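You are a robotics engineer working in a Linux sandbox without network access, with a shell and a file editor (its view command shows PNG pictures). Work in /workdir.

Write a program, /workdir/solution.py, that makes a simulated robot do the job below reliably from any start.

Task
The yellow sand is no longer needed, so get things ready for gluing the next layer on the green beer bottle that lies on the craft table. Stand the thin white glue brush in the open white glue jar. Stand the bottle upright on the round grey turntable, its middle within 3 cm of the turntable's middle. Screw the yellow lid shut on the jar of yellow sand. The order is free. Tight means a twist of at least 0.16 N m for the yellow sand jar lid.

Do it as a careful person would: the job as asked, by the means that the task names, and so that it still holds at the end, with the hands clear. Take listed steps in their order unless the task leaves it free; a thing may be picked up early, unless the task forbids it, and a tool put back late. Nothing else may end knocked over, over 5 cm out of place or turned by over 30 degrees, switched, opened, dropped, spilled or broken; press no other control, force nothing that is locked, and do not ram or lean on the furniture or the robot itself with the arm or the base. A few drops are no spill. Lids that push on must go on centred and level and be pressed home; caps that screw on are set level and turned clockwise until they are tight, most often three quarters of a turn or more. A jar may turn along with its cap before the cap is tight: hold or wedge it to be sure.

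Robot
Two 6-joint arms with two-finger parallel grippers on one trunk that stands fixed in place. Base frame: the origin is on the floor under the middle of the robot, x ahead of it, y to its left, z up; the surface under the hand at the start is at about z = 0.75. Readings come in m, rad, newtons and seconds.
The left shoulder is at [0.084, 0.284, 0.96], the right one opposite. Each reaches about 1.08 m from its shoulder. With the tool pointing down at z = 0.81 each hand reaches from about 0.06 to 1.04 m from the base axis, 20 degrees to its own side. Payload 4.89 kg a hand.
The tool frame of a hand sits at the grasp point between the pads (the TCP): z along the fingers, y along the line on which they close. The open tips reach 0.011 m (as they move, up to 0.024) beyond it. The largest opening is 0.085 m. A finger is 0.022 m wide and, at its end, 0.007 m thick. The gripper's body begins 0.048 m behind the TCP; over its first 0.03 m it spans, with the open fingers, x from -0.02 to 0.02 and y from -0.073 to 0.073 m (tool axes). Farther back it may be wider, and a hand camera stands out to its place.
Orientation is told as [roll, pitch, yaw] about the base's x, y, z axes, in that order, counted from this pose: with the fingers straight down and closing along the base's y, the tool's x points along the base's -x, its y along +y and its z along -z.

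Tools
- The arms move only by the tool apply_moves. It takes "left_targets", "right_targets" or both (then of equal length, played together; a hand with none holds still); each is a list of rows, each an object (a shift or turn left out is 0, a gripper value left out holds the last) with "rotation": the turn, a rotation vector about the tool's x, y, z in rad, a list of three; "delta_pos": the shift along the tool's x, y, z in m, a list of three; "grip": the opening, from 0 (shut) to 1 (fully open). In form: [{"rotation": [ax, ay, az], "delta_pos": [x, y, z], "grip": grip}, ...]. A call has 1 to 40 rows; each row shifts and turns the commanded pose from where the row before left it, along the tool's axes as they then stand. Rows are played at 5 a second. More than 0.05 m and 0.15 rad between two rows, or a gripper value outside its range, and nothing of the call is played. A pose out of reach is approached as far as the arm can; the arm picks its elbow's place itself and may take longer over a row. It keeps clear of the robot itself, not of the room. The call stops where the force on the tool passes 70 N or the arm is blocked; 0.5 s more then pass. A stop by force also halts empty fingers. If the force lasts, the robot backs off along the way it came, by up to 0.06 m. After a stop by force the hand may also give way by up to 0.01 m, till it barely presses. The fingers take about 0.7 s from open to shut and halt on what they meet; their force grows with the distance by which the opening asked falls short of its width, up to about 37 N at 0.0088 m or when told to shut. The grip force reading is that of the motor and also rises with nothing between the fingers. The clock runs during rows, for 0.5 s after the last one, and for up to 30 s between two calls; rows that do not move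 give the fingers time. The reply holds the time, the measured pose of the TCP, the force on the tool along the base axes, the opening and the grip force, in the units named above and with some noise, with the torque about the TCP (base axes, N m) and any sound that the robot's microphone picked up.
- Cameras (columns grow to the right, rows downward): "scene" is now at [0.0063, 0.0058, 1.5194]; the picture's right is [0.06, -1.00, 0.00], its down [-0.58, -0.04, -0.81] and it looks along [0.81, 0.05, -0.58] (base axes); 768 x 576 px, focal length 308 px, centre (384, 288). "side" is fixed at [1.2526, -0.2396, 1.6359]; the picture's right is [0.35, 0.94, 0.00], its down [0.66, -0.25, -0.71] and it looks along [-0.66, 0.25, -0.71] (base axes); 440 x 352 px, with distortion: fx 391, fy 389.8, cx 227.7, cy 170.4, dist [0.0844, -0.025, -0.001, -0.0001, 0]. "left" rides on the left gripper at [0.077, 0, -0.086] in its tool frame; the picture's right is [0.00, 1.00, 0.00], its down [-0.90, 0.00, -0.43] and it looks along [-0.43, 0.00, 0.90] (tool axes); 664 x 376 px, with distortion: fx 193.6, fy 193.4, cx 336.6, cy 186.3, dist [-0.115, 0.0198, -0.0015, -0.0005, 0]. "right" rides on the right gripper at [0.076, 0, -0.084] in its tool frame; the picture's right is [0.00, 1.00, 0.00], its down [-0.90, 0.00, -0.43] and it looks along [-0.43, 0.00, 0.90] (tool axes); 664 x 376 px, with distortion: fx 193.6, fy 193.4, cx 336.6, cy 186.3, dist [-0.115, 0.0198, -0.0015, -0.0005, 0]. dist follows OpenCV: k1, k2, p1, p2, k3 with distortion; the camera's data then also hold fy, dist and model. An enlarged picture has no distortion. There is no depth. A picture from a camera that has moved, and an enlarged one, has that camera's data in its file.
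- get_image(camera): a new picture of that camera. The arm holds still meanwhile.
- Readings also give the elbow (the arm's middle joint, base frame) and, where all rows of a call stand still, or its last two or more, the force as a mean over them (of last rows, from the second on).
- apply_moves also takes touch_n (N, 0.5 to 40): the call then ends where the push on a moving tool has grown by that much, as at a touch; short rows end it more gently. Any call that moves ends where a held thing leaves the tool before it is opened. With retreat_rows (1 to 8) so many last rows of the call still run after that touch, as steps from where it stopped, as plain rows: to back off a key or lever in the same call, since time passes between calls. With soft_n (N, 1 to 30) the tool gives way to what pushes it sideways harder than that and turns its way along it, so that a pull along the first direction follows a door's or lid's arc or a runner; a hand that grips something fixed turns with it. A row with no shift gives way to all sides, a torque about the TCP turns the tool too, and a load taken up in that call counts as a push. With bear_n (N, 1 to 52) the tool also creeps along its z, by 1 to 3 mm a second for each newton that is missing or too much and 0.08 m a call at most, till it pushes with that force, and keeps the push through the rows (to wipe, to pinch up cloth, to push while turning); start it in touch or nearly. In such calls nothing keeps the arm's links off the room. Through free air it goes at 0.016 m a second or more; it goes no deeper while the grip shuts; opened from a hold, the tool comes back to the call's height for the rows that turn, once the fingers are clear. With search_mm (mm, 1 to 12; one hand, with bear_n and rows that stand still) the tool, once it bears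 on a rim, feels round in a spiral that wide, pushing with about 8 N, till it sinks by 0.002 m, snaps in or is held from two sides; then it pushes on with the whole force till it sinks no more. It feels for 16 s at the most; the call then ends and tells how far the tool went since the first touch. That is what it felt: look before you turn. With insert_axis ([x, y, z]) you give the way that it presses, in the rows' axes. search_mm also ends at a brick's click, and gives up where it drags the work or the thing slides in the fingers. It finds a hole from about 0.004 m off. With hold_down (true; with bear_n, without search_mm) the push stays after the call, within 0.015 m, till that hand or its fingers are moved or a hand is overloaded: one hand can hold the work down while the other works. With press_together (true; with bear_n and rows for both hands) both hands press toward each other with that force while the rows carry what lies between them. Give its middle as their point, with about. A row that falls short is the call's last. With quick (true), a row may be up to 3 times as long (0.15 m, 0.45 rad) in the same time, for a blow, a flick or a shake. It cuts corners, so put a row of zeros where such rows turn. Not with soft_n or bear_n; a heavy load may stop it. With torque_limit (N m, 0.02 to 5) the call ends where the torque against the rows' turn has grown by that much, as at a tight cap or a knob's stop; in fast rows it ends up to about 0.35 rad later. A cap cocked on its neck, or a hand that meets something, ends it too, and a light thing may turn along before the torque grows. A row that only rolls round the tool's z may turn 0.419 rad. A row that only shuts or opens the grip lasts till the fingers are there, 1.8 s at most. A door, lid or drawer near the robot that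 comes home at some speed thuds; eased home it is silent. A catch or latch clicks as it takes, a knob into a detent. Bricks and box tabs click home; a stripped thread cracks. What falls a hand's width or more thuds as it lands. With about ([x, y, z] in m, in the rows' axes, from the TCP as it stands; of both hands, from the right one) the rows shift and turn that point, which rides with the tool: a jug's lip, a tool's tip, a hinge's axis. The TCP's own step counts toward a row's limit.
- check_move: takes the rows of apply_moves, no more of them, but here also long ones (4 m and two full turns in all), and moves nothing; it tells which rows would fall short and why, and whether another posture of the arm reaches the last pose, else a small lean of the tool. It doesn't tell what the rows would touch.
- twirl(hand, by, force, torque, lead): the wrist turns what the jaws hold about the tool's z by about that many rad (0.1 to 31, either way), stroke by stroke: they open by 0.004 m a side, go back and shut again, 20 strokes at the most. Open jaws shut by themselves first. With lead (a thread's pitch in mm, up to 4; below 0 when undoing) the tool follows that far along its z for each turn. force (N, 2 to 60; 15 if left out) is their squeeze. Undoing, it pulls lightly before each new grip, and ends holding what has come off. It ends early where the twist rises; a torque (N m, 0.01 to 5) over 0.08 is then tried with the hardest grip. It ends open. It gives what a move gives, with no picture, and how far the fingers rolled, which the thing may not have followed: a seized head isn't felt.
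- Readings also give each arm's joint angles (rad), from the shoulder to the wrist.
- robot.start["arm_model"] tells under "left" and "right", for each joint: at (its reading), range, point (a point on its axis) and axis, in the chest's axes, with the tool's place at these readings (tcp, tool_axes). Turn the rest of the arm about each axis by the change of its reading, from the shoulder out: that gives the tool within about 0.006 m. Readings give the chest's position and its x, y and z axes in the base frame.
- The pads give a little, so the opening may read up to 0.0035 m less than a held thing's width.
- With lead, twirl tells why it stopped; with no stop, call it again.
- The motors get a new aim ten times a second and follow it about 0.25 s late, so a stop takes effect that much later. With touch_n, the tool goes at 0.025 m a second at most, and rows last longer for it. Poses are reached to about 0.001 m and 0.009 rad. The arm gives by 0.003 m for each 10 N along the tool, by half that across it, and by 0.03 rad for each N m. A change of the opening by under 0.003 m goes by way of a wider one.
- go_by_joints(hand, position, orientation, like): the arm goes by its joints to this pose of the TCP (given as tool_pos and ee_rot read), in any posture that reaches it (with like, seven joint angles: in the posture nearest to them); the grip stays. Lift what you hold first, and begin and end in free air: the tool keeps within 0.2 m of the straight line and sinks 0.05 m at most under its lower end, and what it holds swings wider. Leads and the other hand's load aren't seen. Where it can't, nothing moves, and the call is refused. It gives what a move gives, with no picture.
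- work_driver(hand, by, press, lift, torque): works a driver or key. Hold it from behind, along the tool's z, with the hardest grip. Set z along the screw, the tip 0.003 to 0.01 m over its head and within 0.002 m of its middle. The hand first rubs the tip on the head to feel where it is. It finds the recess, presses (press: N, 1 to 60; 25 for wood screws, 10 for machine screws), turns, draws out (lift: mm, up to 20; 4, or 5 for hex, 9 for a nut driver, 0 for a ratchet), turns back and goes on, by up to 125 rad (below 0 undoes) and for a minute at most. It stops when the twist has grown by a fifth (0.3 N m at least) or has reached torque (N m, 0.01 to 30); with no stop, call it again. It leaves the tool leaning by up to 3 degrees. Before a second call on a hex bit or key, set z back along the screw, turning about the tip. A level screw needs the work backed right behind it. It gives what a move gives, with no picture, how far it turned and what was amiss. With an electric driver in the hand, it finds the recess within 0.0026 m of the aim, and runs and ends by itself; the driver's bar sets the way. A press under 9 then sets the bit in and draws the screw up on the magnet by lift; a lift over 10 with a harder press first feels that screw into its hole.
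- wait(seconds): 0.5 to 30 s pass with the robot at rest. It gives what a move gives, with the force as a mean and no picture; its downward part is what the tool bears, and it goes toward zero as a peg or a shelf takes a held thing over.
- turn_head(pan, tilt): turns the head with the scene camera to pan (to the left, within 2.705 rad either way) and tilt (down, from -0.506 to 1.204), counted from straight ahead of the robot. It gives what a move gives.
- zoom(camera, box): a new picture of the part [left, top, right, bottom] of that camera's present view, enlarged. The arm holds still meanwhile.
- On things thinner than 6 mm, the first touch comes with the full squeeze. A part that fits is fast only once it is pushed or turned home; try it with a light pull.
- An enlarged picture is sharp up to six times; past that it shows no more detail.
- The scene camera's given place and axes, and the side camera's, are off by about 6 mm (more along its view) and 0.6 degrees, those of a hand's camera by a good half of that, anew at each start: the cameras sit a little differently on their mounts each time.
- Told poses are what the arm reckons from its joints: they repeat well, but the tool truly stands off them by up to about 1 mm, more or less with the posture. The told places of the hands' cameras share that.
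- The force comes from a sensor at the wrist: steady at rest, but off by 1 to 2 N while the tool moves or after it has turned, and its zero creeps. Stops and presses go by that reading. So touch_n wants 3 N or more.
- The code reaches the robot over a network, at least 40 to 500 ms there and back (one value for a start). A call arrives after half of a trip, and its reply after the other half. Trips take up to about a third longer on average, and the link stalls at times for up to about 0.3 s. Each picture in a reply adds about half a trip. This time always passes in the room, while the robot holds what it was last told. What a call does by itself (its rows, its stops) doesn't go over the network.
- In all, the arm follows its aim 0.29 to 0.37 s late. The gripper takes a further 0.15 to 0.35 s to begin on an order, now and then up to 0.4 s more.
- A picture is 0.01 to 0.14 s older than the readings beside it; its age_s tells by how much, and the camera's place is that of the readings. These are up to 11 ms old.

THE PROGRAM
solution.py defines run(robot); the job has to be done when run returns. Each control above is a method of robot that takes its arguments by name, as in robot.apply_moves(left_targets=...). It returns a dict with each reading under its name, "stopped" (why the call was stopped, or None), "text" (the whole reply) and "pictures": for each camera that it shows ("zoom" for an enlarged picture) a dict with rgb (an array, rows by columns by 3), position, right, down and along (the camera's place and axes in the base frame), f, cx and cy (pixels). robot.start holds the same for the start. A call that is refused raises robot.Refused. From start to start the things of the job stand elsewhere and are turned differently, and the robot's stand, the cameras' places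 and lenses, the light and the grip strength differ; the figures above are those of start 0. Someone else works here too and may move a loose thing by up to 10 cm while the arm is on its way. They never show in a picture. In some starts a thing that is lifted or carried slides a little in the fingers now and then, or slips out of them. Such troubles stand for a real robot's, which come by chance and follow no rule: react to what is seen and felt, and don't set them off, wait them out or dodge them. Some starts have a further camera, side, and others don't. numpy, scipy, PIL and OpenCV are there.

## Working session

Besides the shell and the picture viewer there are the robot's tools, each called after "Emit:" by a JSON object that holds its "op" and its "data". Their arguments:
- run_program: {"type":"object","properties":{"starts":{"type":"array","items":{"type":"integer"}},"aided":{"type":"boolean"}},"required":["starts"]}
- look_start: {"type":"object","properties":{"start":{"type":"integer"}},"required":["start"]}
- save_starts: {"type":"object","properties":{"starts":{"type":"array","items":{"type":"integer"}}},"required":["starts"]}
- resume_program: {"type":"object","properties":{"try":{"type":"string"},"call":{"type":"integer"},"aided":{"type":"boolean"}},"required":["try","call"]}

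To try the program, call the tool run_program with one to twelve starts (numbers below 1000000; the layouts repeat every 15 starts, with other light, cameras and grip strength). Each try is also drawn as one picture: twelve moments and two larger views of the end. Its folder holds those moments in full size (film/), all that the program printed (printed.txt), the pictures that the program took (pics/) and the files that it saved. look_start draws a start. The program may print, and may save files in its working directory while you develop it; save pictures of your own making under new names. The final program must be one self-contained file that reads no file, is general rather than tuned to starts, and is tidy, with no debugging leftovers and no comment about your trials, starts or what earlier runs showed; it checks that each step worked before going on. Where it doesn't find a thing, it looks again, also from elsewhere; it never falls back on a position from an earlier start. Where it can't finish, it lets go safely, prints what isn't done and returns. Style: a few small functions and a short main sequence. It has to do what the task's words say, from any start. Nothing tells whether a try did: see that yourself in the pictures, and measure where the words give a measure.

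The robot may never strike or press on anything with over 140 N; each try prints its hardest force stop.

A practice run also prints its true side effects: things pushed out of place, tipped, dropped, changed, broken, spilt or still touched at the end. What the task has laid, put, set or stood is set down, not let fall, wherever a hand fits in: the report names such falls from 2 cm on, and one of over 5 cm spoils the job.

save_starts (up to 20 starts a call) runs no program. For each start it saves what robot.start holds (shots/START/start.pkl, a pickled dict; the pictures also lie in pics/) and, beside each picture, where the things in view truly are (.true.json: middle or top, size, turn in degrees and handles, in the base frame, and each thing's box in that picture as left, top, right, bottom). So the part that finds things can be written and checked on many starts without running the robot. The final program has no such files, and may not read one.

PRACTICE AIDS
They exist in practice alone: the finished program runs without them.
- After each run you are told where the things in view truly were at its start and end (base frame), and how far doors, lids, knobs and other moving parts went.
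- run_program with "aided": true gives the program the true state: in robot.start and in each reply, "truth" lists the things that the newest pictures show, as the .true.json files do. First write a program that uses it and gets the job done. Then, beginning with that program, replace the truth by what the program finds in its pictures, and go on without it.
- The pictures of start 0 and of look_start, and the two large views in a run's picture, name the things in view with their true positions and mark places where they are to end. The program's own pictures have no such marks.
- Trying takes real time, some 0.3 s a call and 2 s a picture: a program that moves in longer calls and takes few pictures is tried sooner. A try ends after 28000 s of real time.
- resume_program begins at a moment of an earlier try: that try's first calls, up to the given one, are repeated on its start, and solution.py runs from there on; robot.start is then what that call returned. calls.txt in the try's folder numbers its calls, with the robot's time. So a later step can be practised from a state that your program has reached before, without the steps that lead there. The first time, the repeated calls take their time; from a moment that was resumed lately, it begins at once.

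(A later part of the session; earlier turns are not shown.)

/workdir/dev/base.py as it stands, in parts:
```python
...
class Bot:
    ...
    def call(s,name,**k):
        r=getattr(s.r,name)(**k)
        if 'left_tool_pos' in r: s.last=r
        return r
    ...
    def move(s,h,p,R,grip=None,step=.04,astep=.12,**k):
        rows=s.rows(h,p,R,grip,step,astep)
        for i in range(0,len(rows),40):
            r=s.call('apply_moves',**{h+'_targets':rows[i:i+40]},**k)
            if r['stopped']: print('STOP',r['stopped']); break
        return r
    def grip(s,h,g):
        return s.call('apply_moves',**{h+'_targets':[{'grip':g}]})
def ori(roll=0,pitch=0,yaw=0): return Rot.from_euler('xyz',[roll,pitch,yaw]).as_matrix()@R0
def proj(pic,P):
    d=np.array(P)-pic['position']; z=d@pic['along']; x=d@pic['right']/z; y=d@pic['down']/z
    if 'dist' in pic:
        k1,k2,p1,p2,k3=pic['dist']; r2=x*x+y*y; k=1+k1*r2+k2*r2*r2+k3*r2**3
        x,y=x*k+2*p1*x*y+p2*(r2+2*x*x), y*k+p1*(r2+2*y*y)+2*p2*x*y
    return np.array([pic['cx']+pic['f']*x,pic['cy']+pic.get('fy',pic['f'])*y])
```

View /workdir/out/a.png

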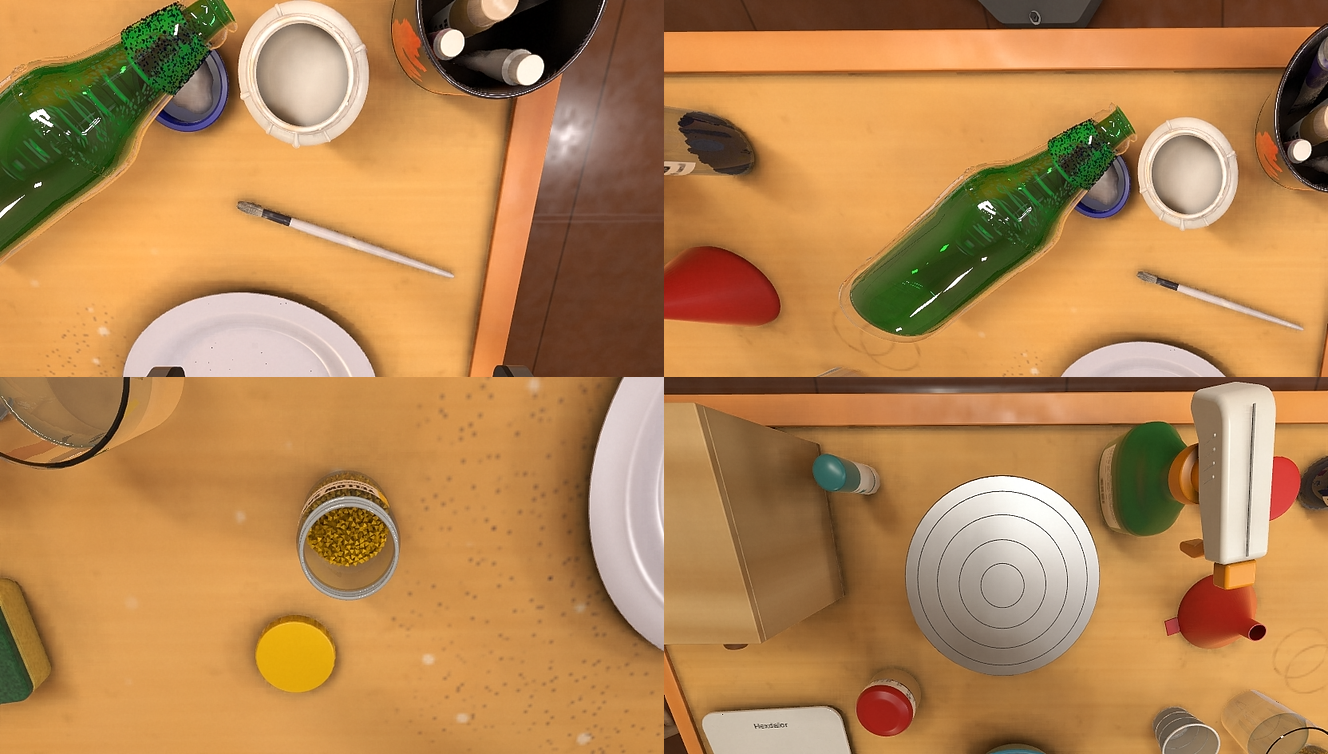

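View /workdir/out/b.png

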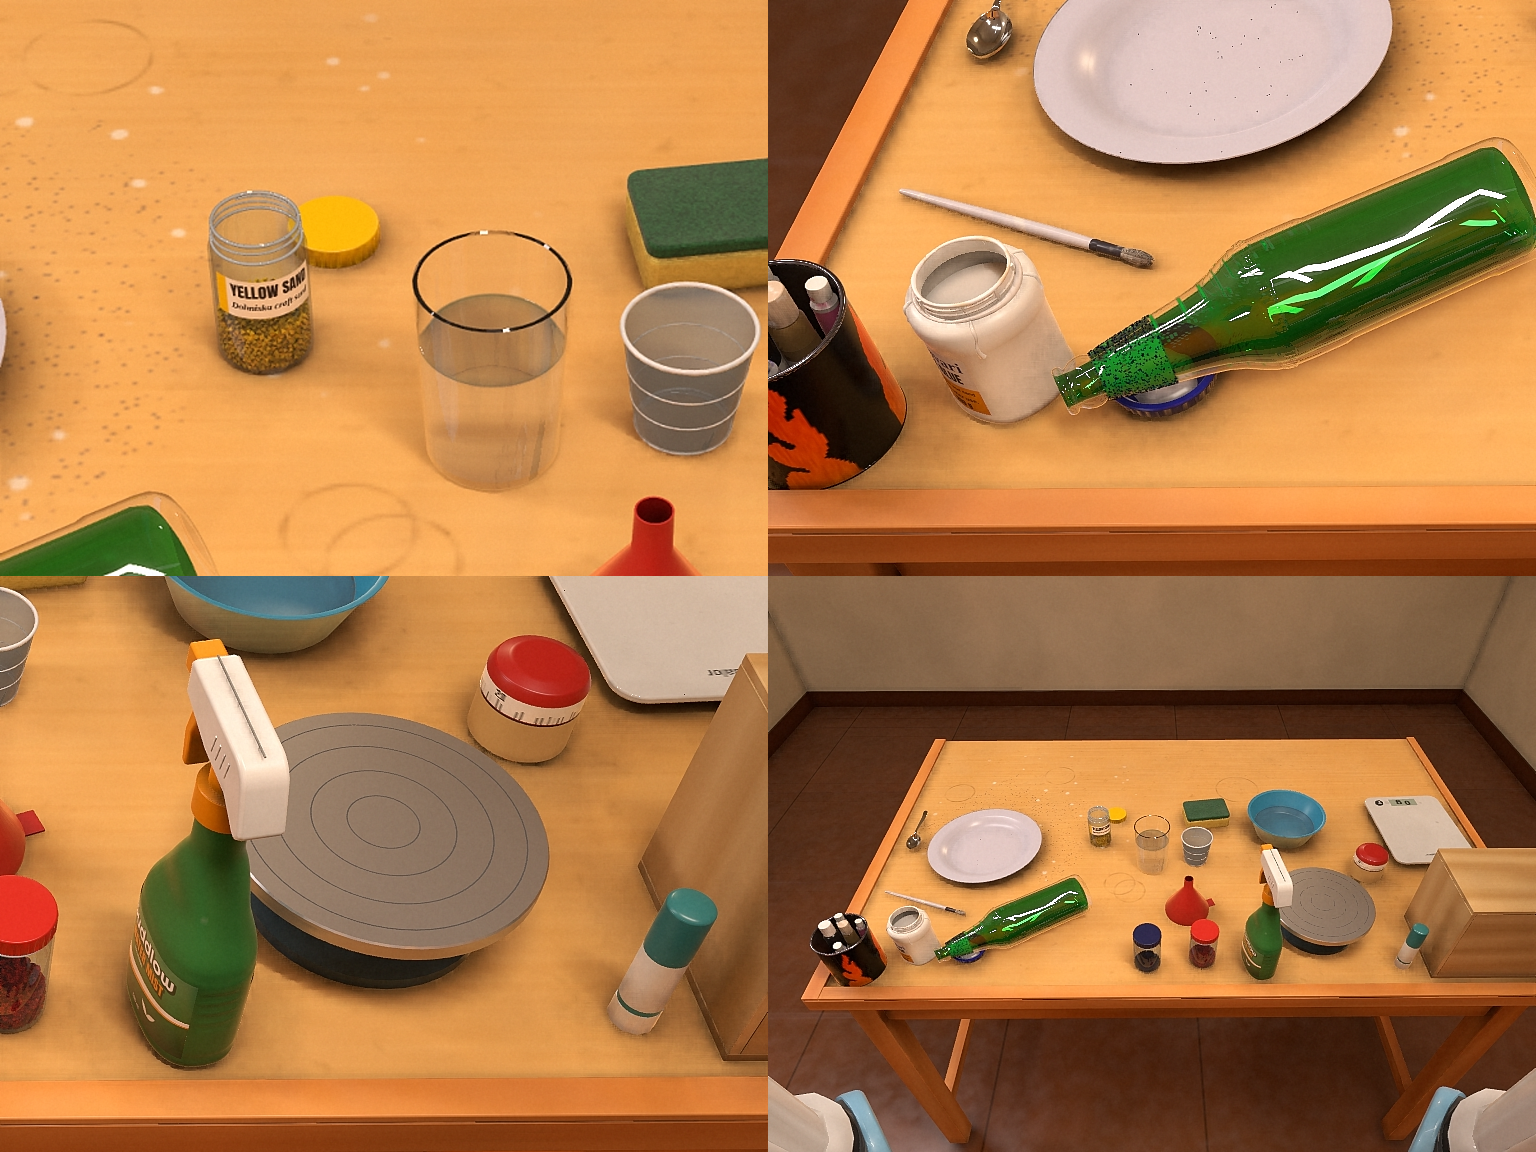

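View /workdir/runs/002_start0/film.png

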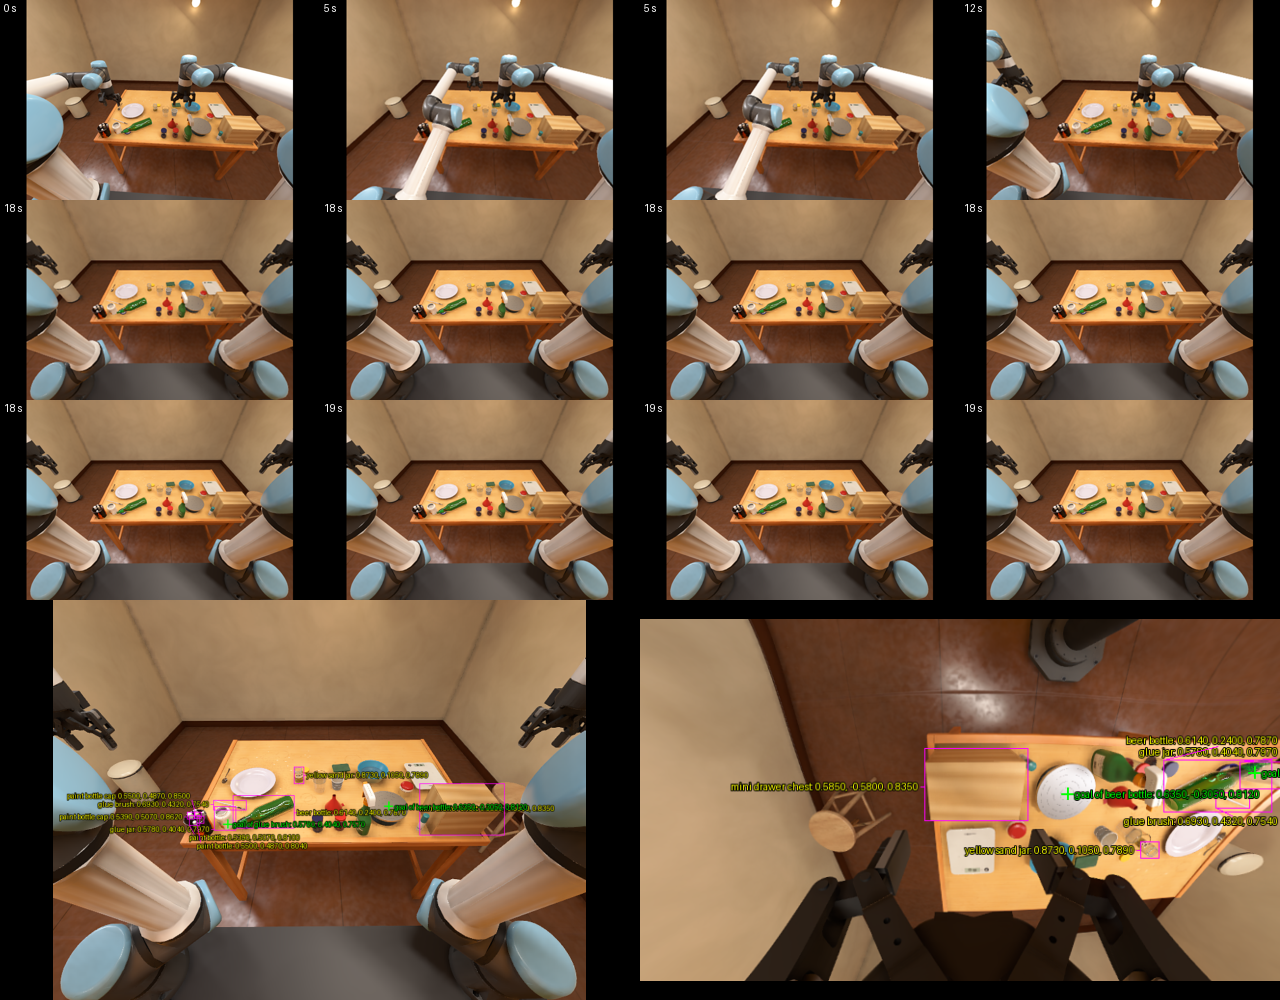

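```bash
cd /workdir; cat dev/base.py > solution.py; cat >> solution.py <<'E'
import pickle
def zoomat(b,cam,P,half):
    pic=b.call('get_image',camera=cam)['pictures'][cam]
    u,v=proj(pic,P); H,W=pic['rgb'].shape[:2]
    box=[int(max(0,u-half)),int(max(0,v-half*H/W)),int(min(W,u+half)),int(min(H,v+half*H/W))]
    r=b.call('zoom',camera=cam,box=box)
    return r['pictures']['zoom']
def run(robot):
    b=Bot(robot); log=[]
    def snap(tag,cam,P,half):
        z=zoomat(b,cam,P,half); log.append((tag,z,{k:v for k,v in b.last.items() if k!='pictures'}))
    b.move('right',[0.55,-0.5,1.2],ori())
    b.move('left',[0.55,0.15,1.25],ori())
    b.call('turn_head',pan=0.2,tilt=0.2)
    snap('a','scene',[0.55,0.15,1.35],150)
    b.move('left',[0.55,0.15,1.25],ori(0,0,1.57),grip=0.55)
    snap('b','scene',[0.55,0.15,1.35],150)
    b.move('left',[0.55,0.15,1.25],ori(0,0,-1.2),grip=0.55)
    snap('c','scene',[0.55,0.15,1.35],150)
    b.move('left',[0.55,0.15,1.25],ori(0,0,-2.4),grip=0.0)
    snap('d','scene',[0.55,0.15,1.35],150)
    print(b.last['text'])
    r=b.call('check_move',left_targets=[{'rotation':[0,0,1.5]},{'delta_pos':[0,0,-0.6]}]); print(r)
    b.move('left',[0.55,0.15,1.25],ori(0,0,-0.5),grip=1)
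    r=b.move('left',[0.95,0.15,1.25],ori(0,0,-0.5),grip=1); print(r['text'])
    r=b.move('left',[0.6,0.15,1.25],ori(0,0,-0.5),grip=1); print(r['text'])
    # tip reach against opening
    b.move('left',[0.71,0.06,1.0],ori(0,0,0))
    for g in [1,0.8,0.65,0.55,0.3,0.1,0.0]:
        b.move('left',[0.71,0.06,0.785],ori(0,0,0),grip=g); b.grip('left',g)
        r=b.move('left',[0.71,0.06,0.75],ori(0,0,0),step=0.002,touch_n=4)
        print(g,r['left_tool_pos'],r['left_width'],r['left_force'],r['stopped'])
    print(r['text'])
    b.move('left',[0.71,0.06,1.0],ori(0,0,0))
    pickle.dump(log,open('log.pkl','wb'))
E
```

```text
(no output)
```

Emit:
{"op": "run_program", "data": {"starts": [0]}}

```text
start 0: the program ran to its end; ended at 66 s after 41 calls; force stops 0; side effects: none; picture: runs/003_start0/film.png
truly, at the start (base frame, m): glue brush middle [0.693, 0.432, 0.754], turned -110.0 degrees; glue jar middle [0.578, 0.404, 0.797], turned 90.0 degrees; beer bottle middle [0.614, 0.24, 0.787], turned -148.0 degrees; banding wheel top [0.635, -0.305, 0.812], turned 90.0 degrees; yellow sand jar middle [0.873, 0.105, 0.789], turned -78.0 degrees; small spray bottle trigger middle [0.59, -0.179, 0.93], turned to -0.0 degrees (shut 0.0, open 20.0); pink paint tube cap middle [0.565, 0.473, 0.845], turned 37.0 degrees; paint bottle cap middle [0.55, 0.487, 0.85], turned 60.0 degrees; paint bottle cap middle [0.539, 0.507, 0.862], turned 110.0 degrees; purple paint tube cap middle [0.515, 0.486, 0.845], turned -67.0 degrees; white paint tube cap middle [0.575, 0.509, 0.846], turned 108.0 degrees; red sand jar lid middle [0.558, -0.09, 0.826], turned 87.0 degrees; pink paint tube middle [0.562, 0.476, 0.8], turned 37.0 degrees; small spray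 bottle middle [0.56, -0.185, 0.862], turned -170.0 degrees; purple paint tube middle [0.521, 0.489, 0.801], turned -67.0 degrees; paint bottle middle [0.55, 0.487, 0.804], turned 60.0 degrees
truly, at the end (base frame, m): glue brush middle [0.693, 0.432, 0.754], turned -110.0 degrees; glue jar middle [0.578, 0.404, 0.797], turned 90.0 degrees; beer bottle middle [0.614, 0.24, 0.787], turned -148.0 degrees; banding wheel top [0.635, -0.305, 0.812], turned 90.0 degrees; yellow sand jar middle [0.873, 0.105, 0.789], turned -78.0 degrees; rinsing glass middle [0.8, -0.005, 0.8], turned 90.0 degrees; blue sand jar lid middle [0.55, 0.005, 0.826], turned 78.0 degrees; funnel middle [0.677, -0.076, 0.791], turned -70.0 degrees; red sand jar lid middle [0.558, -0.09, 0.826], turned 87.0 degrees; blue sand jar middle [0.55, 0.005, 0.789], turned 78.0 degrees; small spray bottle trigger middle [0.59, -0.179, 0.93], turned to -0.0 degrees (shut 0.0, open 20.0); mixing cup middle [0.815, -0.095, 0.78], turned 90.0 degrees; red sand jar middle [0.558, -0.09, 0.789], turned 87.0 degrees; small spray bottle middle [0.56, -0.185, 0.862], turned -170.0 degrees; spares drawer middle [0.591, -0.529, 0.867], slid to 0.0 (shut 0.0, open 0.095); yellow sand jar lid middle [0.955, 0.075, 0.755], turned 90.0 degrees
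truly, parts that move: small spray bottle trigger turns from 0 (shut) to 20 (open) degrees: -0 at the start, -0 to -0 on the way, -0 at the end; spares drawer slides from 0 (shut) to 95 (open) mm: 0 at the start, 0 to 0 on the way, 0 at the end; sticks drawer slides from 0 (shut) to 95 (open) mm: 0 at the start, 0 to 0 on the way, 0 at the end; corks drawer slides from 0 (shut) to 95 (open) mm: 0 at the start, 0 to 0 on the way, 0 at the end; banding wheel plate turns from 0 (shut) to 360 (open) degrees: -0 at the start, -0 to -0 on the way, -0 at the end
lies on the row's line, as far along as the tool got
STOP stopped in row 10 (left hand): the force on the tool changed by as much as was asked; the commanded pose now lies on the row's line, as far along as the tool got
0.55 [0.7097, 0.0593, 0.7713] 0.0474 [1.1, 0.2, 1.6] stopped in row 10 (left hand): the force on the tool changed by as much as was asked; the commanded pose now lies on the row's line, as far along as the tool got
STOP stopped in row 8 (left hand): the force on the tool changed by as much as was asked; the commanded pose now lies on the row's line, as far along as the tool got
0.3 [0.7104, 0.0602, 0.7733] 0.0259 [-0.2, 0.2, 0.8] stopped in row 8 (left hand): the force on the tool changed by as much as was asked; the commanded pose now lies on the row's line, as far along as the tool got
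STOP stopped in row 8 (left hand): the force on the tool changed by as much as was asked; the commanded pose now lies on the row's line, as far along as the tool got
0.1 [0.7095, 0.0596, 0.774] 0.008 [-0.3, -0.7, 0.7] stopped in row 8 (left hand): the force on the tool changed by as much as was asked; the commanded pose now lies on the row's line, as far along as the tool got
STOP stopped in row 8 (left hand): the force on the tool changed by as much as was asked; the commanded pose now lies on the row's line, as far along as the tool got
0.0 [0.7103, 0.06, 0.7735] 0.0 [-0.8, 0.5, 1.5] stopped in row 8 (left hand): the force on the tool changed by as much as was asked; the commanded pose now lies on the row's line, as far along as the tool got
t: 64.0
left_tool_pos: [0.7103, 0.06, 0.7735]
left_ee_rot: [0.001, 0.002, -0.007]
left_force: [-0.8, 0.5, 1.5]
left_torque: [-0.06, -0.09, 0.02]
left_width: 0.0
left_grasp_force: 28.6
left_joint angles: [0.325, 0.833, 0.0, 1.367, 2.197, 1.573, 0.319]
left_elbow: [0.356, 0.3132, 1.246]
right_tool_pos: [0.5501, -0.4993, 1.2008]
right_ee_rot: [0.002, 0.0, 0.0]
right_force: [0.0, 0.4, 0.4]
right_torque: [-0.05, -0.01, 0.0]
right_width: 0.0851
right_grasp_force: 0.0
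right_joint angles: [-0.435, -0.023, 0.0, 1.445, 1.422, 1.569, -0.435]
right_elbow: [0.054, -0.41, 1.385]
left joints allow a turn about the tool's z of: [3.316, -2.618]
chest position: [-0.0001, 0.0, 0.9601]
chest axes: [[1.0, 0.0, 0.0], [0.0, 1.0, 0.0], [0.0, 0.0, 1.0]]
head pan, tilt: [0.201, 0.201]
stopped in row 8 (left hand): the force on the tool changed by as much as was asked; the commanded pose now lies on the row's line, as far along as the tool got
```

```bash
cd /workdir/runs/003_start0; ls; grep -v "^right\|^chest\|^head\|^STOP" printed.txt | cut -c1-420 | head -48; cat calls.txt | tail -24 | tr '\n' ';'; python3 -c "
import pickle,numpy as np
from PIL import Image
L=pickle.load(open('log.pkl','rb'))
a=[l[1]['rgb'] for l in L]
print([x.shape for x in a])
Image.fromarray(np.vstack([np.hstack(a[:2]),np.hstack(a[2:])])).save('/workdir/out/a.png')
"
```

```text
calls.txt
film
film.png
log.pkl
pics
printed.txt
solution.py
t: 19.4
left_tool_pos: [0.55, 0.1502, 1.2497]
left_ee_rot: [0.002, -0.002, -2.398]
left_force: [-1.7, 0.6, 4.1]
left_torque: [-0.01, -0.28, -0.03]
left_width: 0.0
left_grasp_force: 29.5
left_joint angles: [0.26, 0.157, 0.0, 1.124, 1.283, 1.569, -2.136]
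left_elbow: [0.123, 0.396, 1.3801]
left joints allow a turn about the tool's z of: [0.873, -5.061]
{'stopped': None, 'text': 'left hand would fall short: row 1, 2 (row 1: joint 6 at its end (1 is at the shoulder); short by 0.001 m and 0.576 rad; no clear posture reaches the last pose from here)', 'left hand would fall short': 'row 1, 2 (row 1: joint 6 at its end (1 is at the shoulder); short by 0.001 m and 0.576 rad; no clear posture reaches the last pose from here)', 'pictures': {}}
t: 25.8
left_tool_pos: [0.7426, 0.15, 1.2498]
left_ee_rot: [0.0, -0.005, -0.499]
left_force: [-0.8, 0.4, 1.4]
left_torque: [-0.06, -0.12, -0.01]
left_width: 0.0848
left_grasp_force: 0.1
left_joint angles: [0.192, 0.848, 0.0, 0.03, 0.883, 1.569, -0.307]
left_elbow: [0.3721, 0.352, 1.2409]
left hand out of reach, approached as far as the arm can: row 6 (row 6: joint 3 at its end (1 is at the shoulder); short by 0.025 m and 0.0 rad)
left joints allow a turn about the tool's z of: [2.618, -3.316]
t: 27.4
left_tool_pos: [0.5994, 0.1504, 1.25]
left_ee_rot: [0.002, -0.005, -0.499]
left_force: [0.1, -0.5, 0.8]
left_torque: [0.07, 0.0, 0.0]
left_width: 0.0848
left_grasp_force: 0.1
left_joint angles: [0.239, 0.272, 0.0, 0.981, 1.26, 1.571, -0.26]
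left_elbow: [0.169, 0.3859, 1.3689]
left joints allow a turn about the tool's z of: [2.793, -3.316]
1 [0.7113, 0.0608, 0.7816] 0.0848 [0.2, -0.2, -0.1] stopped in row 5 (left hand): the force on the tool changed by as much as was asked; the commanded pose now lies on the row's line, as far along as the tool got
0.8 [0.7097, 0.0602, 0.7668] 0.0678 [0.7, -0.3, 1.4] stopped in row 12 (left hand): the force on the tool changed by as much as was asked; the commanded pose now lies on the row's line, as far along as the tool got
0.65 [0.7099, 0.0604, 0.7696] 0.0547 [0.4, 0.2, 1.4] stopped in row 11 (left hand): the force on the tool changed by as much as was asked; the commanded pose now lies on the row's line, as far along as the tool got
0.55 [0.7097, 0.0593, 0.7713] 0.0474 [1.1, 0.2, 1.6] stopped in row 10 (left hand): the force on the tool changed by as much as was asked; the commanded pose now lies on the row's line, as far along as the tool got
0.3 [0.7104, 0.0602, 0.7733] 0.0259 [-0.2, 0.2, 0.8] stopped in row 8 (left hand): the force on the tool changed by as much as was asked; the commanded pose now lies on the row's line, as far along as the tool got
0.1 [0.7095, 0.0596, 0.774] 0.008 [-0.3, -0.7, 0.7] stopped in row 8 (left hand): the force on the tool changed by as much as was asked; the commanded pose now lies on the row's line, as far along as the tool got
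0.0 [0.7103, 0.06, 0.7735] 0.0 [-0.8, 0.5, 1.5] stopped in row 8 (left hand): the force on the tool changed by as much as was asked; the commanded pose now lies on the row's line, as far along as the tool got
t: 64.0
left_tool_pos: [0.7103, 0.06, 0.7735]
left_ee_rot: [0.001, 0.002, -0.007]
left_force: [-0.8, 0.5, 1.5]
left_torque: [-0.06, -0.09, 0.02]
left_width: 0.0
left_grasp_force: 28.6
left_joint angles: [0.325, 0.833, 0.0, 1.367, 2.197, 1.573, 0.319]
left_elbow: [0.356, 0.3132, 1.246]
18 27.4 s apply_moves;19 29.8 s apply_moves;20 31.7 s apply_moves;21 32.6 s apply_moves;22 34.2 s apply_moves;23 35.7 s apply_moves;24 36.7 s apply_moves;25 39.6 s apply_moves;26 41.1 s apply_moves;27 42.0 s apply_moves;28 44.8 s apply_moves;29 46.4 s apply_moves;30 47.3 s apply_moves;31 49.8 s apply_moves;32 51.4 s apply_moves;33 52.3 s apply_moves;34 54.5 s apply_moves;35 56.1 s apply_moves;36 57.0 s apply_moves;37 59.2 s apply_moves;38 60.8 s apply_moves;39 61.7 s apply_moves;40 64.0 s apply_moves;41 65.9 s apply_moves;[(576, 768, 3), (576, 768, 3), (576, 768, 3), (576, 768, 3)]
```

View /workdir/out/a.png

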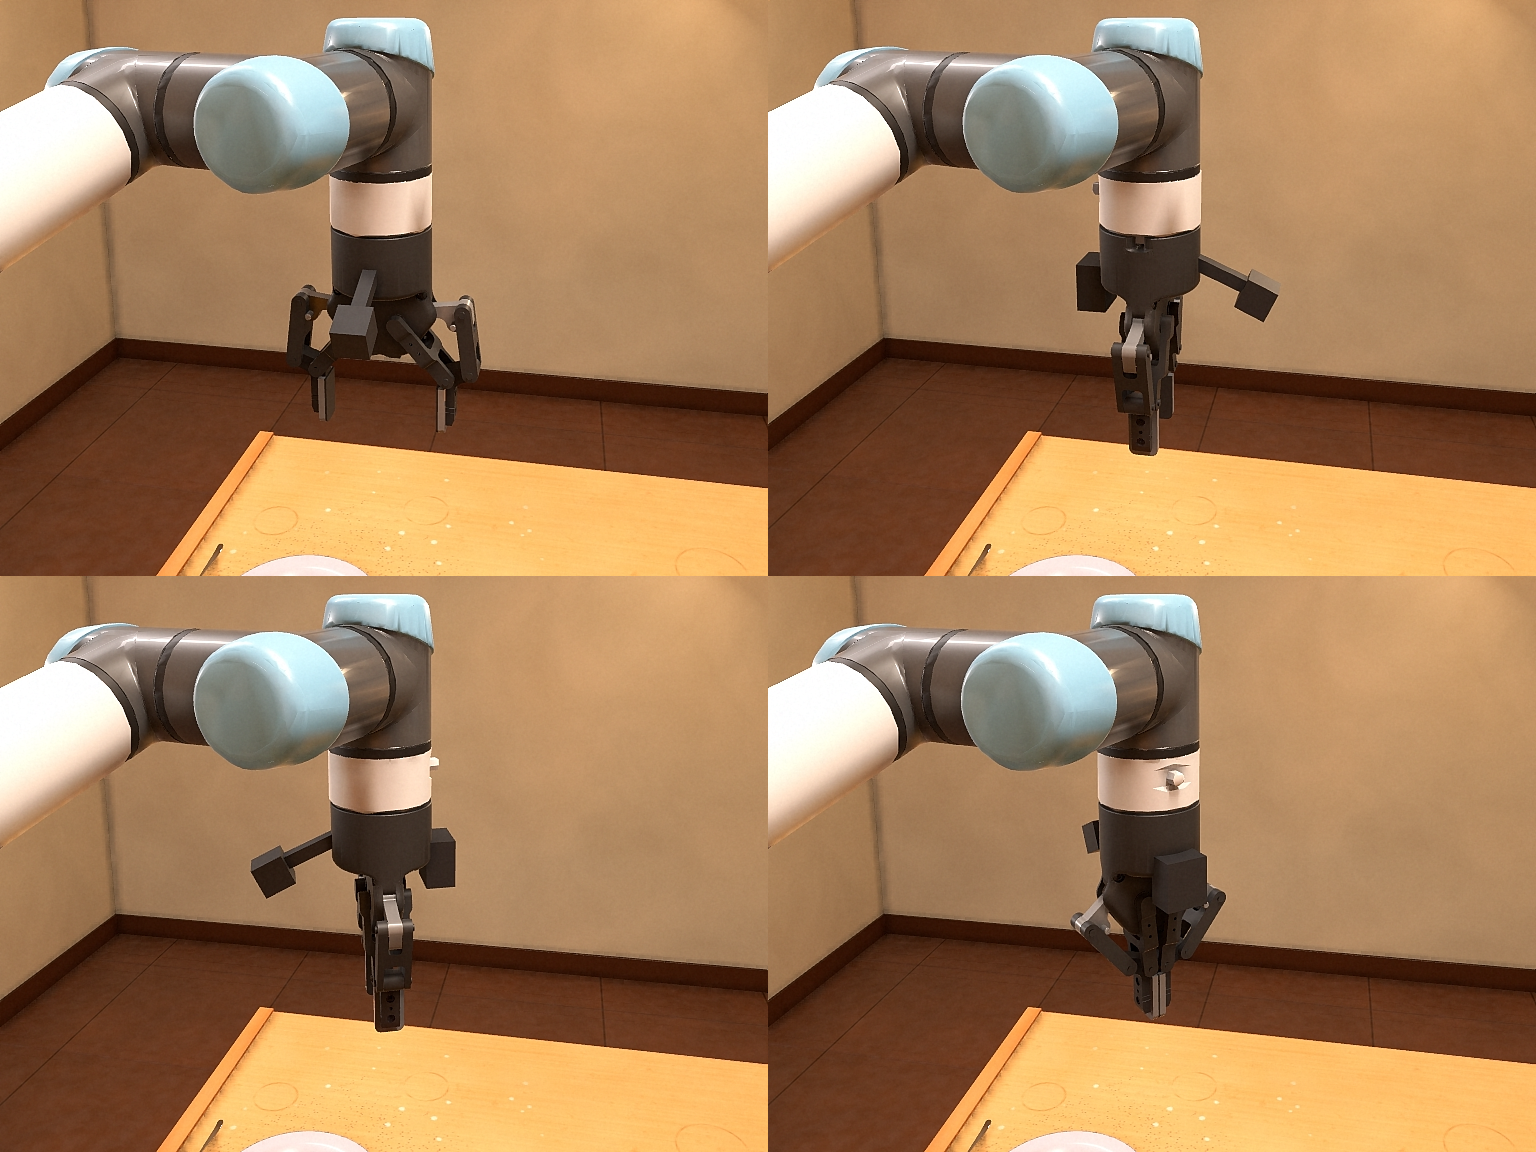

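```bash
cd /workdir; cat > dev/base.py <<'E'
import time, pickle
import numpy as np, cv2
from scipy.spatial.transform import Rotation as Rot
from PIL import Image
np.set_printoptions(precision=4,suppress=True,linewidth=200)
R0=np.diag([-1.,1,-1]); UP=np.array([0,0,1.])
class Bot:
    def __init__(s,robot):
        s.r=robot; s.last=robot.start; s.cmd={h:s.pose(h) for h in('left','right')}
    def call(s,name,**k):
        r=getattr(s.r,name)(**k)
        if 'left_tool_pos' in r: s.last=r
        return r
    def pose(s,h):
        return np.array(s.last[h+'_tool_pos']), Rot.from_euler('xyz',s.last[h+'_ee_rot']).as_matrix()@R0
    def sync(s,h): s.cmd[h]=s.pose(h)
    def path(s,h,poses,grip=None,**k):
        for i in range(0,len(poses),40):
            rows=[]; p0,Ra=s.cmd[h]
            for p,R in poses[i:i+40]:
                row={'rotation':Rot.from_matrix(Ra.T@R).as_rotvec().tolist(),'delta_pos':(Ra.T@(p-p0)).tolist()}
                if grip is not None: row['grip']=grip
                rows.append(row); p0,Ra=p,R
            r=s.call('apply_moves',**{h+'_targets':rows},**k); s.cmd[h]=(p0,Ra)
            extra={a:v for a,v in r.items() if not any(a.startswith(x) for x in('left_','right_','chest','head','text','pictures','truth','stopped','left joints','right joints')) and a!='t'}
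            if extra: print('   EXTRA',extra)
            if r['stopped'] or 'out of reach' in r['text']:
                print('   STOP',str(r['stopped'])[:150]); s.sync(h); break
        return r
    def move(s,h,p,R=None,grip=None,step=.04,astep=.12,**k):
        p0,Ra=s.cmd[h]; p=np.array(p,float); R=Ra if R is None else R
        rv=Rot.from_matrix(Ra.T@R).as_rotvec()
        n=max(1,int(np.ceil(max(np.linalg.norm(p-p0)/step,np.linalg.norm(rv)/astep))))
        return s.path(h,[(p0+(p-p0)*t,Ra@Rot.from_rotvec(rv*t).as_matrix()) for t in np.arange(1,n+1)/n],grip,**k)
    def grip(s,h,g):
        return s.call('apply_moves',**{h+'_targets':[{'grip':g}]})
    def show(s,h,tag=''):
        p,R=s.pose(h); L=s.last
        print(tag,'t',L['t'],'p',p,'err',(p-s.cmd[h][0])*1000,'rot',Rot.from_matrix(R@s.cmd[h][1].T).as_rotvec(),'F',L[h+'_force'],'T',L[h+'_torque'],'w',L[h+'_width'],L[h+'_grasp_force'])
    def truth(s,name):
        for t in s.last.get('truth',[]):
            if t['name']==name: return t
def ori(roll=0,pitch=0,yaw=0): return Rot.from_euler('xyz',[roll,pitch,yaw]).as_matrix()@R0
def rz(a): return Rot.from_rotvec([0,0,a]).as_matrix()
def tip(w): return 0.024-0.013*(w/0.085)**2.6
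def proj(pic,P):
    d=np.array(P)-pic['position']; z=d@pic['along']; x=d@pic['right']/z; y=d@pic['down']/z
    if 'dist' in pic:
        k1,k2,p1,p2,k3=pic['dist']; r2=x*x+y*y; k=1+k1*r2+k2*r2*r2+k3*r2**3
        x,y=x*k+2*p1*x*y+p2*(r2+2*x*x), y*k+p1*(r2+2*y*y)+2*p2*x*y
    return np.array([pic['cx']+pic['f']*x,pic['cy']+pic.get('fy',pic['f'])*y])
def zoomat(b,cam,P,half):
    pic=b.call('get_image',camera=cam)['pictures'][cam]
    u,v=proj(pic,P); H,W=pic['rgb'].shape[:2]
    box=[int(max(0,u-half)),int(max(0,v-half*H/W)),int(min(W,u+half)),int(min(H,v+half*H/W))]
    r=b.call('zoom',camera=cam,box=box)
    b.tr={t['name']:t for t in r.get('truth',[])}
    return r['pictures']['zoom']
E
cat dev/base.py > solution.py; cat >> solution.py <<'E'
def run(robot):
    b=Bot(robot); h='left'
    lid=np.array([0.955,0.075,0.75]); jar=np.array([0.652,0.041,0.828])
    b.move('right',[0.45,-0.6,1.2],ori())
    R=ori(0,-0.45,-0.3)
    off=np.array([0.008,0,tip(0.047)])   # tool point that goes to the lid's axis
    low=lambda w: (R@np.array([0.011,0,tip(w)]))[2]
    g=lid-R@off; g[2]=0.7515-low(0.047)
    b.move(h,g+[0,0,0.15]-0.08*R[:,2],R,grip=0.72); b.show(h,'above')
    zoomat(b,h,lid,100); print(b.tr.get('yellow sand jar lid'))
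    b.move(h,g+[0,0,0.02]); b.show(h,'near')
    b.move(h,g,step=0.004,touch_n=4); b.show(h,'down')
    b.grip(h,0); b.show(h,'grip')
    b.move(h,g+[0,0,0.03],step=0.01); b.show(h,'lift')
    zoomat(b,h,b.pose(h)[0]+R@off,120); print(b.tr.get('yellow sand jar lid'))
    b.move(h,g+[-0.05,0,0.18]); b.show(h,'lift')
    j=g+jar-lid
    b.move(h,j+[0,0,0.1]); b.move(h,j+[0,0,0.012]); b.show(h,'over')
    zoomat(b,h,b.pose(h)[0]+R@off,120); print(b.tr.get('yellow sand jar lid'),b.tr.get('yellow sand jar'))
    zoomat(b,'scene',jar,40)
    b.move(h,j+[0,0,-0.015],step=0.002,touch_n=4); b.show(h,'touch')
    for k in range(4):
        b.move(h,b.cmd[h][0]+[0,0,-0.001]); b.call('wait',seconds=0.5); b.show(h,'press')
    zoomat(b,'scene',jar,40); print(b.tr.get('yellow sand jar lid'),b.tr.get('yellow sand jar'))
E
```

```text
(no output)
```

Emit:
{"op": "run_program", "data": {"starts": [3], "aided": true}}

```text
start 3: the program ran to its end; ended at 37 s after 28 calls; force stops 0; side effects: sand yellow/cap is still touched; picture: runs/004_start3/film.png
truly, at the start (base frame, m): glue brush middle [0.693, 0.432, 0.754], turned -110.0 degrees; glue jar middle [0.578, 0.404, 0.797], turned 90.0 degrees; beer bottle middle [0.614, 0.24, 0.787], turned -148.0 degrees; banding wheel top [0.635, -0.305, 0.812], turned 90.0 degrees; yellow sand jar middle [0.652, 0.041, 0.789], turned -127.0 degrees; small spray bottle trigger middle [0.59, -0.179, 0.93], turned to -0.0 degrees (shut 0.0, open 20.0); paint bottle cap middle [0.539, 0.507, 0.862], turned 110.0 degrees; paint bottle cap middle [0.55, 0.487, 0.85], turned 60.0 degrees; pink paint tube cap middle [0.565, 0.473, 0.845], turned 37.0 degrees; purple paint tube cap middle [0.515, 0.486, 0.845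], turned -67.0 degrees; white paint tube cap middle [0.575, 0.509, 0.846], turned 108.0 degrees; red sand jar lid middle [0.558, -0.09, 0.826], turned 87.0 degrees; small spray bottle middle [0.56, -0.185, 0.862], turned -170.0 degrees; pink paint tube middle [0.562, 0.476, 0.8], turned 37.0 degrees; purple paint tube middle [0.521, 0.489, 0.801], turned -67.0 degrees; white paint tube middle [0.57, 0.507, 0.801], turned 108.0 degrees
truly, at the end (base frame, m): glue brush middle [0.693, 0.432, 0.754], turned -110.0 degrees; glue jar middle [0.578, 0.404, 0.797], turned 90.0 degrees; beer bottle middle [0.614, 0.24, 0.787], turned -148.0 degrees; banding wheel top [0.635, -0.305, 0.812], turned 90.0 degrees; yellow sand jar middle [0.653, 0.041, 0.789], turned -127.0 degrees; yellow sand jar lid middle [0.652, 0.041, 0.829], turned 90.0 degrees; blue sand jar lid middle [0.55, 0.005, 0.826], turned 78.0 degrees; blue sand jar middle [0.55, 0.005, 0.789], turned 78.0 degrees; funnel middle [0.677, -0.076, 0.791], turned -70.0 degrees; red sand jar lid middle [0.558, -0.09, 0.826], turned 87.0 degrees; rinsing glass middle [0.8, -0.005, 0.8], turned 90.0 degrees; red sand jar middle [0.558, -0.09, 0.789], turned 87.0 degrees; mixing cup middle [0.815, -0.095, 0.78], turned 90.0 degrees; small spray bottle trigger middle [0.59, -0.179, 0.93], turned to -0.0 degrees (shut 0.0, open 20.0); small spray bottle middle [0.56, -0.185, 0.862], turned -170.0 degrees; glue jar lid middle [0.578, 0.319, 0.757], turned 89.0 degrees
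truly, parts that move: small spray bottle trigger turns from 0 (shut) to 20 (open) degrees: -0 at the start, -0 to -0 on the way, -0 at the end; spares drawer slides from 0 (shut) to 95 (open) mm: 0 at the start, 0 to 0 on the way, 0 at the end
ear t 11.1 p [0.9528 0.0745 0.7952] err [-0.2664 -1.0981 -0.1871] rot [ 0.0011 -0.0024 -0.0051] F [-1.1, -1.4, 0.2] T [0.2, -0.09, 0.12] w 0.0612 0.0
down t 13.1 p [0.9529 0.0745 0.7752] err [-0.1664 -1.0981 -0.1871] rot [ 0.0011 -0.0024 -0.0051] F [-0.5, 0.2, -0.4] T [-0.03, -0.07, 0.0] w 0.0612 0.1
grip t 15.4 p [0.9529 0.0745 0.7753] err [-0.1664 -1.0981 -0.0871] rot [ 0.0011 -0.0024 -0.0051] F [-0.1, 0.1, 0.2] T [0.01, 0.0, -0.01] w 0.0473 40.4
lift t 17.0 p [0.9529 0.0743 0.8059] err [-0.1664 -1.2981  0.5129] rot [ 0.0011 -0.0024 -0.0051] F [0.2, -0.2, -0.5] T [0.03, 0.01, -0.02] w 0.0473 40.4
{'name': 'yellow sand jar lid', 'centre': [0.955, 0.075, 0.786], 'size': [0.048, 0.047, 0.011], 'yaw': 90.0, 'tilt': 0, 'foot_top_z': [0.781, 0.792]}
lift t 19.2 p [0.9027 0.0747 0.9558] err [-0.3664 -0.8981  0.4129] rot [ 0.0011 -0.0024 -0.0051] F [0.6, -0.3, -0.5] T [0.03, 0.07, -0.02] w 0.0473 40.9
over t 23.0 p [0.6501 0.0408 0.8663] err [ 0.0336 -0.7981  0.9129] rot [ 0.0014 -0.0046 -0.0047] F [-0.1, 0.0, -0.5] T [0.01, -0.02, 0.0] w 0.0473 40.4
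{'name': 'yellow sand jar lid', 'centre': [0.652, 0.041, 0.846], 'size': [0.048, 0.047, 0.011], 'yaw': 90.0, 'tilt': 0, 'foot_top_z': [0.841, 0.852]} {'name': 'yellow sand jar', 'centre': [0.652, 0.041, 0.789], 'size': [0.047, 0.047, 0.078], 'yaw': -127.0, 'tilt': 0, 'foot_top_z': [0.75, 0.828]}
   STOP stopped in row 12 (left hand): the force on the tool changed by as much as was asked; the commanded pose now lies on the row's line, as far along as t
touch t 27.2 p [0.6503 0.041  0.8488] err [0. 0. 0.] rot [0. 0. 0.] F [-0.1, 1.2, 0.8] T [-0.14, 0.01, -0.06] w 0.0473 40.6
press t 29.5 p [0.6502 0.041  0.8487] err [-0.1  0.   0.9] rot [0. 0. 0.] F [0.1, 0.9, 2.6] T [-0.1, 0.0, -0.05] w 0.0473 40.4
press t 31.6 p [0.6502 0.041  0.8487] err [-0.1  0.   1.9] rot [-0.0006 -0.0019  0.    ] F [-0.4, 1.7, 4.4] T [-0.2, -0.03, -0.08] w 0.0473 41.0
press t 33.8 p [0.6502 0.0409 0.8487] err [-0.1 -0.1  2.9] rot [-0.0006 -0.0019  0.    ] F [-0.7, 1.8, 6.0] T [-0.18, -0.03, -0.07] w 0.0473 40.6
press t 36.0 p [0.6503 0.0408 0.8487] err [ 0.  -0.2  3.9] rot [-0.0012 -0.0038  0.    ] F [-1.1, 1.4, 9.4] T [-0.1, 0.08, -0.05] w 0.0473 40.7
{'name': 'yellow sand jar lid', 'centre': [0.653, 0.041, 0.829], 'size': [0.048, 0.047, 0.011], 'yaw': 90.0, 'tilt': 0, 'foot_top_z': [0.823, 0.834]} {'name': 'yellow sand jar', 'centre': [0.653, 0.041, 0.789], 'size': [0.047, 0.047, 0.078], 'yaw': -127.0, 'tilt': 0, 'foot_top_z': [0.75, 0.828]}
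```

```bash
cd /workdir; cat dev/base.py > solution.py; cat >> solution.py <<'E'
def run(robot):
    b=Bot(robot); h='left'
    lid=np.array([0.955,0.075,0.75]); jar=np.array([0.652,0.041,0.828])
    b.move('right',[0.45,-0.6,1.2],ori())
    R=ori(0,-0.45,-0.3)
    off=np.array([0.008,0,tip(0.047)])   # tool point that goes to the lid's axis
    low=lambda w: (R@np.array([0.011,0,tip(w)]))[2]
    g=lid-R@off; g[2]=0.7515-low(0.047)
    b.move(h,g+[0,0,0.15]-0.08*R[:,2],R,grip=0.72)
    b.move(h,g+[0,0,0.02])
    b.move(h,g,step=0.004,touch_n=4)
    b.grip(h,0)
    b.move(h,g+[0,0,0.03],step=0.01)
    b.move(h,g+[-0.05,0,0.18])
    j=g+jar-lid
    b.move(h,j+[0,0,0.1]); b.move(h,j+[0,0,0.012]); b.show(h,'over')
    b.move(h,j+[0,0,-0.015],step=0.002,touch_n=4); b.show(h,'touch')
    p0,Ra=b.pose(h); c=jar.copy(); rel=p0-c
    def at(a,dz): return c+rz(a)@rel+[0,0,dz], rz(a)@Ra
    def tz():
        p,_=b.pose(h); return (np.array(b.last[h+'_torque'])+np.cross(p-c,b.last[h+'_force']))[2]
    a=0; tot=0
    for stroke in range(8):
        b.move(h,*at(a,-0.007-tot*0.0005),step=0.002)
        done=False
        while a>-0.55:
            b.path(h,[at(a-0.1,-0.007-tot*0.0005),at(a-0.2,-0.007-tot*0.0005)]); a-=0.2; tot+=0.2
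            print('tot %.1f tz %.3f'%(tot,tz()),b.last[h+'_force'],b.pose(h)[0][2])
            if tz()>0.3: done=True;break
        b.call('zoom',camera='scene',box=[340,270,440,345]); 
        r=b.call('get_image',camera=h); print([(t['centre'],t['yaw'],t['tilt']) for t in r['truth'] if 'yellow' in t['name']])
        if done: break
        b.move(h,*at(a,-tot*0.0005)); b.grip(h,0.72)
        b.path(h,[at(x,-tot*0.0005) for x in np.arange(a+0.1,0.61,0.1)]); a=0.6
        b.grip(h,0)
    b.move(h,*at(a,-tot*0.0005)); b.grip(h,0.72)
    b.move(h,*at(a,0.15))
E
```

```text
(no output)
```

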